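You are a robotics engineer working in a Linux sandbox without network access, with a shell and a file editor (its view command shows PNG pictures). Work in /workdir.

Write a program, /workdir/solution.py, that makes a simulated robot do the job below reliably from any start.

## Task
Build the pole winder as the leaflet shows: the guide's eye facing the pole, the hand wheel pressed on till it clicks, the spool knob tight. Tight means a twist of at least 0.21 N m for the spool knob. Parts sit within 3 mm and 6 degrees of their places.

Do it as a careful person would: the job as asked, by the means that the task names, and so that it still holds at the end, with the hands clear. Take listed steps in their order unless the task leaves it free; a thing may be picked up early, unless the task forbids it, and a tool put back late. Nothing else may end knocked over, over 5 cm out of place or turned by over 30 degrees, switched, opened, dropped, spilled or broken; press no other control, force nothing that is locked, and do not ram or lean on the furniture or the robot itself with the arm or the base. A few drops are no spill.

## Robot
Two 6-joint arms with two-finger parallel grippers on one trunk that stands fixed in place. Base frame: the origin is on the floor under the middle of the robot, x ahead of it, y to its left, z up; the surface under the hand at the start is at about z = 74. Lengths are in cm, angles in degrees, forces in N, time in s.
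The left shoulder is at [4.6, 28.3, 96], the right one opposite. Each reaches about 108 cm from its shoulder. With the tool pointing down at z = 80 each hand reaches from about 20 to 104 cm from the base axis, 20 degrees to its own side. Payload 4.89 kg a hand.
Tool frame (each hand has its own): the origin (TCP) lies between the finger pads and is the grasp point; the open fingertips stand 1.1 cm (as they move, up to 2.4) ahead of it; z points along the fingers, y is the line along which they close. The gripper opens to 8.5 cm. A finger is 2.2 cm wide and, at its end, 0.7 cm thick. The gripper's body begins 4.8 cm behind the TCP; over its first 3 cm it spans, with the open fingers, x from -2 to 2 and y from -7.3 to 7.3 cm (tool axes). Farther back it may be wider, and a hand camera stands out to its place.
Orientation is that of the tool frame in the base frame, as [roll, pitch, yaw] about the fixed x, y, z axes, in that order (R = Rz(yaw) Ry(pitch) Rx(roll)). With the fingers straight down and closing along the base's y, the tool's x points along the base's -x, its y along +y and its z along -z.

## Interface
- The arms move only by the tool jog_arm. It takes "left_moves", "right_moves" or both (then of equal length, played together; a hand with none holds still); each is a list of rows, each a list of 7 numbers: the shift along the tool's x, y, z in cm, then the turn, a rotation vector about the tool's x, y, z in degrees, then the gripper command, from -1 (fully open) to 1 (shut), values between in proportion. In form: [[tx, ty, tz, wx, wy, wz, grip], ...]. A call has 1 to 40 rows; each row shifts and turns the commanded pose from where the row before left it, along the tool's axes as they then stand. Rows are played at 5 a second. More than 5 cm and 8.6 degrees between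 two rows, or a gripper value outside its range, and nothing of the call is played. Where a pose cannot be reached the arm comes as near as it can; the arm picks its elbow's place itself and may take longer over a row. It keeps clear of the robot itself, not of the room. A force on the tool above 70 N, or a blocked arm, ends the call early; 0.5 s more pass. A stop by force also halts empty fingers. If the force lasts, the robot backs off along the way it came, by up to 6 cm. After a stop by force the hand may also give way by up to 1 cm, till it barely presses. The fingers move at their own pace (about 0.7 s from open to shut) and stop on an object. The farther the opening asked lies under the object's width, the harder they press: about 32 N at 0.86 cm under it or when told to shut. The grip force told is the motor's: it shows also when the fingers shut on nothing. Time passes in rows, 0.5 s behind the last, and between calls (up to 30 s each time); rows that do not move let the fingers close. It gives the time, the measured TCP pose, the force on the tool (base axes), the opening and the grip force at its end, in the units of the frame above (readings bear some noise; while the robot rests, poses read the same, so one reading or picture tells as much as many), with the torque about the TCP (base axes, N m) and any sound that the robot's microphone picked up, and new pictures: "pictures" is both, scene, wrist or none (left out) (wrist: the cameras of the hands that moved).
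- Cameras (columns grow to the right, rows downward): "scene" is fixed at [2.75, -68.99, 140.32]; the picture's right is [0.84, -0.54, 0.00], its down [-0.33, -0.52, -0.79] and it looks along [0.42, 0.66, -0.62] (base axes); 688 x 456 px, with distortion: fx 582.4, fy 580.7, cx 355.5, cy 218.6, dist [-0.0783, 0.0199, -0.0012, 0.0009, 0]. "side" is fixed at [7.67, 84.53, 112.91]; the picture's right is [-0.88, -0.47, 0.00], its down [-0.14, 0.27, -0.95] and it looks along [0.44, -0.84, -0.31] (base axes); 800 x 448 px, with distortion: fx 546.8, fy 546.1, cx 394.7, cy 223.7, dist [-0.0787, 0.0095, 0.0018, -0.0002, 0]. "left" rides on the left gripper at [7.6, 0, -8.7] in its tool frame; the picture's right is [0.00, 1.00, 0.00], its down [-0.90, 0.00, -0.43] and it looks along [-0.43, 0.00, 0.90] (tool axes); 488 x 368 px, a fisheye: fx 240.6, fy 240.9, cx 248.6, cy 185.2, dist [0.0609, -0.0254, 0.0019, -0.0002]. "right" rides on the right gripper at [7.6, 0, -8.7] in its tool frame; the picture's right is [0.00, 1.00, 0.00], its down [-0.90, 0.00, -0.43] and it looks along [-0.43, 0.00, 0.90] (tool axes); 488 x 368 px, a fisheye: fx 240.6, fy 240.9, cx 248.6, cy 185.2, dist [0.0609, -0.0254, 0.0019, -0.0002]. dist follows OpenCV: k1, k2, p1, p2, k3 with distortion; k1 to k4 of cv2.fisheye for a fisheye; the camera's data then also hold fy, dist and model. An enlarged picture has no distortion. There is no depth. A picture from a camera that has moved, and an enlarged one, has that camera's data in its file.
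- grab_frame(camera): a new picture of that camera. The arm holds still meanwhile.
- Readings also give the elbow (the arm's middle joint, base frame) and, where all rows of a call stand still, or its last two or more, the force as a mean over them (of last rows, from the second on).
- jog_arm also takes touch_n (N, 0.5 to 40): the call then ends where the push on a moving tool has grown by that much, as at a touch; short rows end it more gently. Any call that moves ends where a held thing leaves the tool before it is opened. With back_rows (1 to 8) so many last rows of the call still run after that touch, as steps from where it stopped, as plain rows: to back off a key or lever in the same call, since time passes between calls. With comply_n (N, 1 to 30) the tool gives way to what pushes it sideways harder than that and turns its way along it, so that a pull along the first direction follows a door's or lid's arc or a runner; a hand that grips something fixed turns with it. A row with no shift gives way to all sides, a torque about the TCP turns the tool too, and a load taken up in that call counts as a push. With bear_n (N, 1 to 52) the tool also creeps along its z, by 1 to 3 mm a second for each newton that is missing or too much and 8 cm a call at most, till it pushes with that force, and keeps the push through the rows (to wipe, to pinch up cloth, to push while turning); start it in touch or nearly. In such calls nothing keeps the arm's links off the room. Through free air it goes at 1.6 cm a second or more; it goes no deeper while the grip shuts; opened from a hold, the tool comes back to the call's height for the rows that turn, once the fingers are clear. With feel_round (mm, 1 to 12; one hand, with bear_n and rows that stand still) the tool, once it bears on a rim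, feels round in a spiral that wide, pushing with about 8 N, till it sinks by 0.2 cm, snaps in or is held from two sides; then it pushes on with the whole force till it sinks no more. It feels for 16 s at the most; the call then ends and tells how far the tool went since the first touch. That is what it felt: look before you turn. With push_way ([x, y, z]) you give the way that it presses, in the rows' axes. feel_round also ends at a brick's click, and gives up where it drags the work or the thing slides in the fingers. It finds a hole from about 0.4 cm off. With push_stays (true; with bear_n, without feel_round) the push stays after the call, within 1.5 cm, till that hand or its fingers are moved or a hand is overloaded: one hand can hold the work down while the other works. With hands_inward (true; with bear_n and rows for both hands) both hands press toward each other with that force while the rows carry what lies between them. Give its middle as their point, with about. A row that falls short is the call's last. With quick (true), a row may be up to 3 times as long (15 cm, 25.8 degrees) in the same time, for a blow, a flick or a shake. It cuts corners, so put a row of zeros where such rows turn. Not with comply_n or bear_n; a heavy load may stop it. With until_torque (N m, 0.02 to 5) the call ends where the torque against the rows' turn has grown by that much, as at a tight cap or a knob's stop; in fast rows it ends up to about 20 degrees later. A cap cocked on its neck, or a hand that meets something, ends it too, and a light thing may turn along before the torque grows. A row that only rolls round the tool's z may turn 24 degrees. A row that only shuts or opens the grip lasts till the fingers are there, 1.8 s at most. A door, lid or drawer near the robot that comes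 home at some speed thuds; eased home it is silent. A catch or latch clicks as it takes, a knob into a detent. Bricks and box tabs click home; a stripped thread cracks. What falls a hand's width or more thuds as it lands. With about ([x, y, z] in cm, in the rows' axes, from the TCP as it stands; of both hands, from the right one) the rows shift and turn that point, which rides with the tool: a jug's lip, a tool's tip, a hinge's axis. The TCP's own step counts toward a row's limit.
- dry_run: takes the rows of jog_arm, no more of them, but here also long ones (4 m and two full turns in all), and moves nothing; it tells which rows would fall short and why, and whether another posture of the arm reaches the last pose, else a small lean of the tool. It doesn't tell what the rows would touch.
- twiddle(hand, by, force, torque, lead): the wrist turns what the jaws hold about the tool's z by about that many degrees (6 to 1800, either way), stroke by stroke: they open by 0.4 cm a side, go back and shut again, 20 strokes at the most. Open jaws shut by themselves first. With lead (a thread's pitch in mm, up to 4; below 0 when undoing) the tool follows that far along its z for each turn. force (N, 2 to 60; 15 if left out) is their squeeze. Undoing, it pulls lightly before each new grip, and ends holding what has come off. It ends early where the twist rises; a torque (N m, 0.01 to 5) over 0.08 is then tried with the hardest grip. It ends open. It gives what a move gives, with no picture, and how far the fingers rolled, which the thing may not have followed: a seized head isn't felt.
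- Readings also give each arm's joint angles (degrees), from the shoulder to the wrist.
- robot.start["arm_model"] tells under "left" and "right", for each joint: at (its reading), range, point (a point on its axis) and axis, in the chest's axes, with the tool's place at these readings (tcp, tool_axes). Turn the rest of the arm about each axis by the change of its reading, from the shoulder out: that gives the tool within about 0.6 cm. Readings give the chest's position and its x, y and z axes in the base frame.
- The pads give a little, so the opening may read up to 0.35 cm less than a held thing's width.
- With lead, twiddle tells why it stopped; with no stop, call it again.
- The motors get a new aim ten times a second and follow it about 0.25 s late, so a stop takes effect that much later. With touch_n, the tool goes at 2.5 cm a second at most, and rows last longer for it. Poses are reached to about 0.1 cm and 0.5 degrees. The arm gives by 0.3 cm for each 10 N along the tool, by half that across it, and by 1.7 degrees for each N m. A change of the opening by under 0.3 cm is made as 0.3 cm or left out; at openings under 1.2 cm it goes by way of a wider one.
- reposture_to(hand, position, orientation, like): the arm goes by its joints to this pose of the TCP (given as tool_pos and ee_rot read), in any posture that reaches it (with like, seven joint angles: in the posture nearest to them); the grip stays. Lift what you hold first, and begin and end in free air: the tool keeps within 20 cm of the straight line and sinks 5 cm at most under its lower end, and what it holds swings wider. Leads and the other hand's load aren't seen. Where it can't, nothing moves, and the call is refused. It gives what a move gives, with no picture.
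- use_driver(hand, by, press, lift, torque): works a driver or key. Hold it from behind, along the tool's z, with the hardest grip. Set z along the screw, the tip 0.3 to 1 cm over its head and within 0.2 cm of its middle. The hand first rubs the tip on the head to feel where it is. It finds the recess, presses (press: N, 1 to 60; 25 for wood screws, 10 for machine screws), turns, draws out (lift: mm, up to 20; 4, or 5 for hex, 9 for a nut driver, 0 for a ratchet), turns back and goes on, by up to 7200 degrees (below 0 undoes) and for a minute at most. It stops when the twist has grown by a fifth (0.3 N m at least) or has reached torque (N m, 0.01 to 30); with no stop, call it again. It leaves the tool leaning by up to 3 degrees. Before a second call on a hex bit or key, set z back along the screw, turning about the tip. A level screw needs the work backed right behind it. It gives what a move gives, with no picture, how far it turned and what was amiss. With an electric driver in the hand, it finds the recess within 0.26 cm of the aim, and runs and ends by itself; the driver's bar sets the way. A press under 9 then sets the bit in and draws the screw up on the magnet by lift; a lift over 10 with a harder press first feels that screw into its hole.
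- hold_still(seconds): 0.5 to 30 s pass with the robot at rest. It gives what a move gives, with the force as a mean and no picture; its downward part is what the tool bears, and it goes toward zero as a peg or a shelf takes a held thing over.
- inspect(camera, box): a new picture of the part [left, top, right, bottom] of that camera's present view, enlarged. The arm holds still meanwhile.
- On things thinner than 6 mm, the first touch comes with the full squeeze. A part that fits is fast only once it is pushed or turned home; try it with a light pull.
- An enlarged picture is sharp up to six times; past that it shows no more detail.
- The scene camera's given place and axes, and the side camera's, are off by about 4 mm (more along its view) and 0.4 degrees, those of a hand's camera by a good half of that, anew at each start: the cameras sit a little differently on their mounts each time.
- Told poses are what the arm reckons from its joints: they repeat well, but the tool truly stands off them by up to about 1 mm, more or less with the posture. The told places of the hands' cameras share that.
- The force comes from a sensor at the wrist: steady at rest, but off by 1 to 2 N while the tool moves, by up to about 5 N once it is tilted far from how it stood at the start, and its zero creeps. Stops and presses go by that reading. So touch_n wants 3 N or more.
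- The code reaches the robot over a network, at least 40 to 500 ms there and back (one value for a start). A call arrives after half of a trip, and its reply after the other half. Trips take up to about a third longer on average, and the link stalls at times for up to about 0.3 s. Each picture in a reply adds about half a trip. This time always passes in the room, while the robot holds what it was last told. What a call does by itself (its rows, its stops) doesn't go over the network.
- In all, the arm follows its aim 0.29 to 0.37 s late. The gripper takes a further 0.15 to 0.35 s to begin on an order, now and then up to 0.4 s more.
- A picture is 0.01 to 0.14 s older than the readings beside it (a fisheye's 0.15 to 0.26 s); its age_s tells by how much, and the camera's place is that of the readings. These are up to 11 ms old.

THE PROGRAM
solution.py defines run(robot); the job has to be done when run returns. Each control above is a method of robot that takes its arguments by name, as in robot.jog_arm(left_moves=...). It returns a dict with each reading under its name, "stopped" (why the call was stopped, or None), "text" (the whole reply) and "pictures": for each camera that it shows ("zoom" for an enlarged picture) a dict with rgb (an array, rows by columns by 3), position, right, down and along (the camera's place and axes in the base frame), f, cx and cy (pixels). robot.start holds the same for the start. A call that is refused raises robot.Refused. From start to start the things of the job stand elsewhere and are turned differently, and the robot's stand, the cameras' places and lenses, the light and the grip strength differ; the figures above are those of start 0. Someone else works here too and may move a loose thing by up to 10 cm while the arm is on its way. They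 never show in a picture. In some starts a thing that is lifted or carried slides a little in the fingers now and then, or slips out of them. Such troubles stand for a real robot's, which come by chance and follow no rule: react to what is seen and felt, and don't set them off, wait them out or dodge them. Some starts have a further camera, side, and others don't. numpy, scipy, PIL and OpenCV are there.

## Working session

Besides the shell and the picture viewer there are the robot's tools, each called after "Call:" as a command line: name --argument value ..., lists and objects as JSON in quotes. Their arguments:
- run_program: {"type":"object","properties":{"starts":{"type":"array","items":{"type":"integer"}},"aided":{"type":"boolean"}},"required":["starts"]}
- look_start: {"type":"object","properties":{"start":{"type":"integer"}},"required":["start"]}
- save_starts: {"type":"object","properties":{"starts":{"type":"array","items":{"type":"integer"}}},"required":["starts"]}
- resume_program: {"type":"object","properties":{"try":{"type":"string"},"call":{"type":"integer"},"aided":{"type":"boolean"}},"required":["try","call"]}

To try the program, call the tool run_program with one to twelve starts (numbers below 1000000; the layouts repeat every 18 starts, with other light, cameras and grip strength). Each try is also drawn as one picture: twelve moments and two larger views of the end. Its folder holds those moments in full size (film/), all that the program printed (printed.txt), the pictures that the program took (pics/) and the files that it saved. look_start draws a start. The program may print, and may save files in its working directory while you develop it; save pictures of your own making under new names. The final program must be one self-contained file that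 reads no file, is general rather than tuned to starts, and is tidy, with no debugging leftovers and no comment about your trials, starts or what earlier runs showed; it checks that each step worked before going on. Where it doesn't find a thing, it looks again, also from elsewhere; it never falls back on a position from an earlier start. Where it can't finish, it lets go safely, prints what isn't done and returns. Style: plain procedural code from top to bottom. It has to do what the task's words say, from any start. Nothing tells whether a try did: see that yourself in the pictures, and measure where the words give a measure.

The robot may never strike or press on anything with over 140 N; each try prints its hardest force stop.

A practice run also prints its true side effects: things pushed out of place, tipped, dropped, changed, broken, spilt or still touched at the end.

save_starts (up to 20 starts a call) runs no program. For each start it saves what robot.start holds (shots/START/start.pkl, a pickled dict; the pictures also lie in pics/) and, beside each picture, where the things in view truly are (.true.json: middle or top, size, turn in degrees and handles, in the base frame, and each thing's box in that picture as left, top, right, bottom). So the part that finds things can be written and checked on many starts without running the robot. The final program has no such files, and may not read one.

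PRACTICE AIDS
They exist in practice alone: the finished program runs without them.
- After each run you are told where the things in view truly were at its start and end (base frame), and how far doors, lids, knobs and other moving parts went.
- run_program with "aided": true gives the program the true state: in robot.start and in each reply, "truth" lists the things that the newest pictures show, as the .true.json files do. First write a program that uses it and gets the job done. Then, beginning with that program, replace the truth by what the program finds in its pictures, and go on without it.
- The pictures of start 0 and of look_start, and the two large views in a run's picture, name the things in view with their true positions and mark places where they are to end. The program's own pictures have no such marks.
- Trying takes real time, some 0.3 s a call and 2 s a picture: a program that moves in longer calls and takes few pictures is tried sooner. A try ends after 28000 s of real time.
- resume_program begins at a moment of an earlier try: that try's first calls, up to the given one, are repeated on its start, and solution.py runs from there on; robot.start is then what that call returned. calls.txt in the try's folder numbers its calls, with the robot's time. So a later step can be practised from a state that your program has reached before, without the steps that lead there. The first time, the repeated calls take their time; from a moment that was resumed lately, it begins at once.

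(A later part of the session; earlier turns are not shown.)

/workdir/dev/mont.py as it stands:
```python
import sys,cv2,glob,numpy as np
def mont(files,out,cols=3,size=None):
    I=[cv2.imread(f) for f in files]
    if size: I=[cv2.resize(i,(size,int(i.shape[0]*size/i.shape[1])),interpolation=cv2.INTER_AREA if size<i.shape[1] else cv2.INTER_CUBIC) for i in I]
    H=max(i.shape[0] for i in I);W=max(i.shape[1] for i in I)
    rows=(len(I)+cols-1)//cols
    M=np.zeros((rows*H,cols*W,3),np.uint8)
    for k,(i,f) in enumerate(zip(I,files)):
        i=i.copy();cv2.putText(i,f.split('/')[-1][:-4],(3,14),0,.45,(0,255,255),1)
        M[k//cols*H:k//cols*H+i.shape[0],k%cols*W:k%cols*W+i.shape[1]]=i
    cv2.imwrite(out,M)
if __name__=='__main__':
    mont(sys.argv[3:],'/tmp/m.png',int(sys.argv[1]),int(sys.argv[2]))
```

```bash
cd /workdir && sed -n '/PLAN guide/,+9p' runs/019_start45/log.txt | cut -c1-140; python dev/mont.py 4 400 runs/019_start45/dbg/42*lookguide*.jpg runs/019_start45/dbg/430_sightguide*.jpg runs/019_start45/dbg/439_placedguide*.jpg runs/019_start45/dbg/461_sightguide*.jpg
```

```text
420  1450 PLAN guide ('left', 'w', 1.6, 'cost 0.7', 'tilt 15', '') 0s
422  1453   last_look q 0.67 [-0.02 -0.6  -0.   -0.    0.01  1.95]
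430  1477   sight q 0.59 2 slip [ 0.12 -0.12 -0.07  0.83] w 1.61
433  1503    . l  12 3 F [-0. -4.  9.] w 1.61  {'nt since the first touch': [-0.57, 0.09, -0.06]}
435  1507   slide_in True [-0.01  0.55 -0.04  0.19  0.62 -1.76]
439  1512   refit base  q 0.46 [ 0.11 -0.02 -0.01  0.01  0.03 -0.92]
439  1512   refit guide  q 0.37 [-0.01  0.71  1.21  5.62 -1.45 -2.08]
439  1512   no route left [ 36.  46. 112.]
440  1518   no route left [ 36.  46. 112.]
440  1518   no route right [ 36. -44. 112.]
441  1522 PLAN guide ('left', 'w', 1.6, 'cost 0.7', 'tilt 15', '') 0s
443  1524   last_look q 0.72 [ 0.19 -0.66 -0.2  -1.45 -2.11  1.38]
451  1540   refit base  q 0.46 [-0.83 -0.94  0.   -0.01 -0.01 -1.37]
451  1540   sight q 0.69 2 slip [-0.31 -0.08  0.98 -0.84] w 1.65
454  1563    . l  12 3 F [5. 1. 8.] w 1.61  {'nt since the first touch': [0.02, -0.3, -0.13]}
456  1582    . l  12 3 F [ 3.  2. 10.] w 1.61  {'nt since the first touch': [0.08, -0.28, -0.11]}
457  1584   slide_in False [-0.63  0.02  1.59 -0.1  -0.14  0.21]
461  1591   refit base  q 0.75 [ 0.82 -0.08  0.01 -0.02 -0.    0.21]
461  1591   sight q 0.72 2 slip [ 0.07  0.03 -0.37 -1.12] w 1.61
464  1616    . l  12 3 F [-2.  4.  8.] w 1.61  {'nt since the first touch': [0.11, -0.13, -0.12]}
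471  1632 PLAN guide ('left', 'w', 1.6, 'cost 0.7', 'tilt 13', '') 0s
473  1634   last_look q 0.78 [-0.02  0.11  0.02  0.87  0.54 -1.09]
481  1653   refit base  q 0.42 [ 1.01  0.39 -0.   -0.01 -0.   -2.58]
481  1653   sight q 0.61 2 slip [-0.67  0.1   0.45 13.68] w 1.61
484  1668    . l  12 3 F [1. 1. 3.] w 1.61 5: it sank and bears again, or is held from two sides {'nt since the first touch': [-0.1, -0.37, 
485  1669   slide_in True [-0.44  0.25 -0.33  1.66  0.77  0.04]
489  1674   refit base  q 0.66 [ 0.63 -0.17  0.   -0.    0.01 -0.07]
489  1674   refit guide  q 0.77 [ 0.14  0.07 -0.12  0.02 -0.88  1.46]
489  1674 DONE guide [-0.12  0.16  1.7 ]
489  1674   no route left [ 36.  46. 112.]
```

View /tmp/m.png

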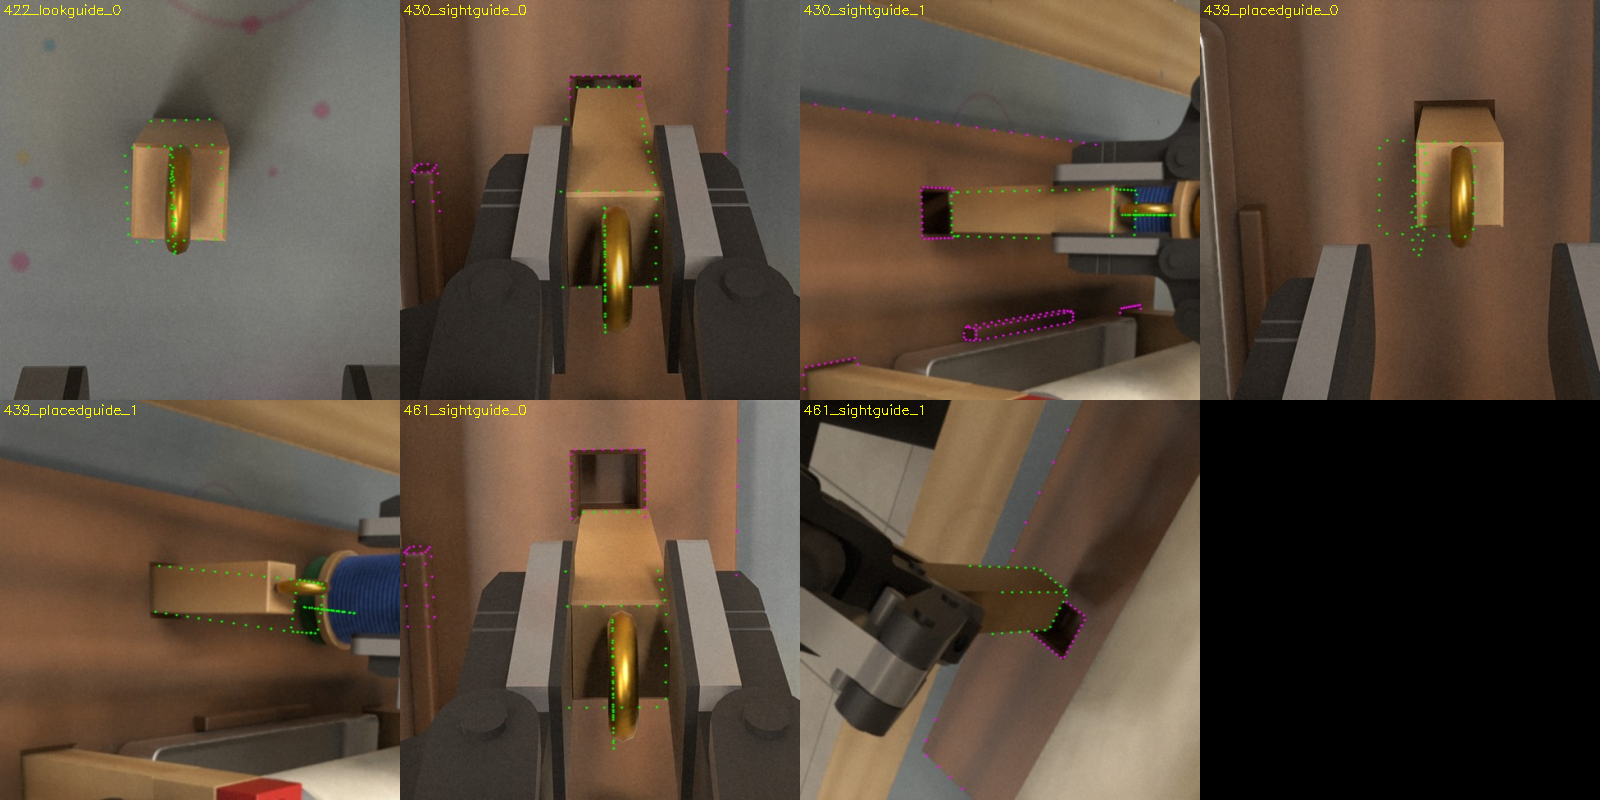

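```bash
cd /workdir && sed -n '/PLAN wheel .*left/,$p' runs/019_start52/log.txt | grep -v "no route" | cut -c1-140; ls runs/019_start52/dbg | grep "wheel.*jpg" | tail -6;  python dev/mont.py 4 400 $(ls runs/019_start52/dbg/*wheel*.jpg | tail -6) runs/019_start45/dbg/281_sightpad*.jpg
```

```text
293   839 PLAN wheel ('left', 'w', 5.56, 'cost 3.8', 'tilt 45', '') 2s
295   848   last_look q 0.82 [ 0.14  0.   -0.01 -0.01 -0.02 -1.94]
303   872   refit pole  q 0.72 [ 0.   -0.03  0.16 -0.18  0.02  0.  ]
303   872   sight q 0.65 2 slip [-0.01  0.08 -0.03 -1.17] w 5.57
309   890   slide_in True [-0.01  0.06  0.07  0.31  0.08  0.07]
314   899    . l  F [-2. 19.  1.] w 5.57  {'heard': 'snap'}
322   912   refit pole  q 0.55 [-0.05 -0.09  0.17 -0.23 -0.03  0.  ]
322   912   refit wheel  q 0.78 [-0.08 -0.01 -0.54 -0.37 -1.61  0.  ]
327   926   refit pole  q 0.37 [ 0.   -0.06  0.11 -0.2   0.01  0.  ]
327   926   refit wheel  q 0.64 [ 0.32  0.11 -0.6  -0.05 -0.68 -0.  ]
327   926 FAILED wheel [-0.6   0.34  0.68]
328   932 END 8
303_sightwheel_0.jpg
303_sightwheel_1.jpg
322_placedwheel_0.jpg
322_placedwheel_1.jpg
327_placedwheel_0.jpg
327_placedwheel_1.jpg
```

View /tmp/m.png

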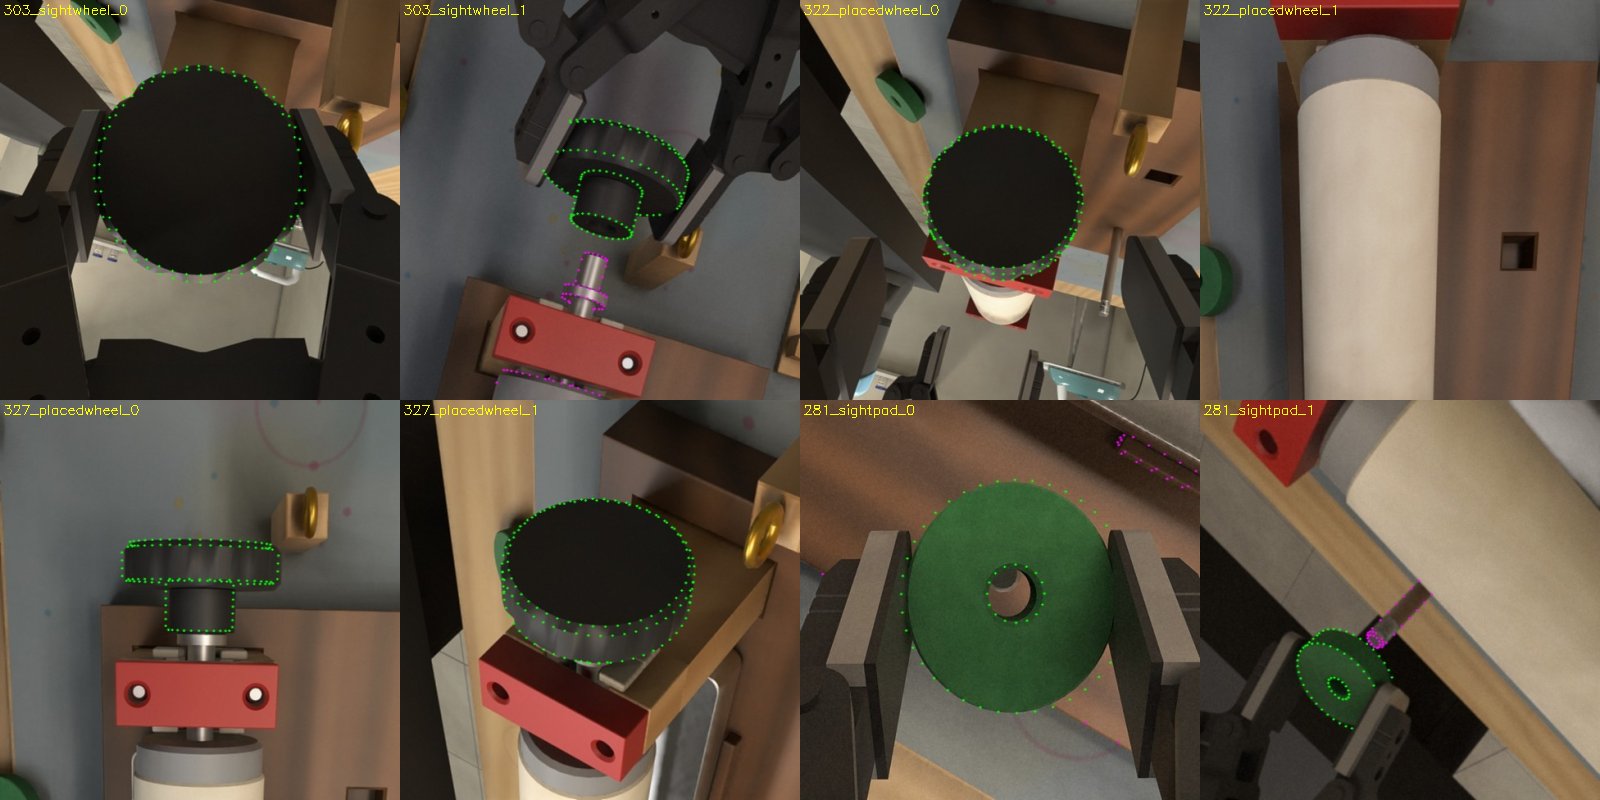

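```bash
cd /workdir && for s in 38 39 52; do grep -B2 -A4 "12 3 F" runs/019_start$s/log.txt | grep -v "no route" | cut -c1-125 | sed 's/it sank and bears again, or is held from two sides/SANK/'; done; ls -l --time-style=+%T runs/019_start*/log.txt runs/018*/printed.txt runs/019_start38/dbg/040_step* | cut -c30-
```

```text
 69   197   refit base  q 0.74 [-0.05 -0.19  0.02  0.   -0.06  0.35]
 69   197   sight q 0.78 2 slip [ 0.02  0.14 -0.15 -0.18] w 5.6
 72   224    . l  12 3 F [ 3. -6.  7.] w 5.6  {'nt since the first touch': [-0.09, 0.08, -0.07]}
 74   227   slide_in True [ 0.04  0.04 -0.14 -0.31  0.35  1.37]
 78   232   refit base  q 0.71 [ 0.07 -0.23  0.01  0.01 -0.01  0.96]
 78   232   refit upright 2  q 0.78 [ 0.1   0.04 -0.1  -0.02 -0.15  0.31]
 78   232 DONE upright 2 [-0.1   0.11  0.34]
--
108   320   refit upright 1  q 0.84 [ 0.04  0.07 -0.02  0.01  0.   -1.65]
108   320   sight q 0.70 2 slip [ 0.   -0.01 -0.01  0.22] w 2.96
111   346    . r  12 3 F [-4.  2.  7.] w 2.96  {'nt since the first touch': [0.15, -0.06, 0.02]}
112   348   slide_in True [-0.02 -0.15  0.13  0.22 -0.19 -0.4 ]
116   352   refit bearing 1  q 0.85 [-0.03  0.01  0.07  0.01  0.08 -0.41]
116   352 DONE bearing 1 [0.07 0.03 0.41]
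145   467   refit upright 2  q 0.79 [ 0.08  0.06 -0.04  0.02  0.09 -1.  ]
145   467   sight q 0.79 2 slip [-0.1  -0.02 -0.04 -0.46] w 2.97
148   486    . r  12 3 F [0. 1. 0.] w 2.97 5: SANK {'nt since the first touch':
149   488   slide_in True [ 0.1  -0.01  0.13 -0.33  0.57 -0.14]
153   492   refit bearing 2  q 0.84 [ 0.02  0.04  0.07  0.17  0.56 -0.01]
153   492 DONE bearing 2 [0.07 0.05 0.59]
158   507   pole ends [0.6  0.08] 
--
161   522   last_look q 0.74 [ 0.02  0.03  0.12  0.28 -0.33  0.  ]
169   542   sight q 0.59 2 slip [ 0.05 -0.01 -0.2  -0.02] w 4.95
172   569    . l  12 3 F [-0. -1.  1.] w 4.95  {'nt since the first touch': [-0.22, -0.08, -0.29]}
173   573   slide_in True [ 0.07  0.05  0.12 -0.34  0.3   0.46]
177   578   refit pole  q 0.71 [-0.01  0.13  0.05  0.26 -0.23 -0.01]
177   578 DONE pole [-0.01  0.14  0.35]
179   591 PLAN keeper 1 ('right', 'w', 5.6, 'cost 4.9', 'tilt 30', '') 1s
103   294   last_look q 0.86 [ 0.01  0.11 -0.    0.    0.04  0.06]
111   316   sight q 0.70 2 slip [-0.05 -0.03  0.05  0.29] w 5.6
114   328    . l  12 3 F [1. 1. 2.] w 5.6 5: SANK {'nt since the first touch': 
116   332   slide_in True [-0.17  0.23 -0.11  0.06 -0.37  0.52]
120   336   refit pan  q 0.88 [ 0.02  0.05 -0.08 -0.65  0.3   0.38]
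120   336 DONE pan [-0.08  0.05  0.81]
5 07:15:22 runs/018_start0/printed.txt
2 07:37:35 runs/019_start38/dbg/040_stepupright1.pkl
7 07:49:35 runs/019_start38/log.txt
1 07:50:51 runs/019_start39/log.txt
4 07:59:45 runs/019_start41/log.txt
7 07:42:30 runs/019_start43/log.txt
7 08:09:55 runs/019_start45/log.txt
5 07:51:48 runs/019_start52/log.txt
```

```bash
cd /workdir && python dev/mont.py 4 400 runs/019_start52/dbg/111_sightpan*.jpg runs/019_start38/dbg/069_sightupright2*.jpg runs/019_start38/dbg/108_sightbearing1*.jpg runs/019_start39/dbg/145_sightbearing2*.jpg
```

```text
(no output)
```

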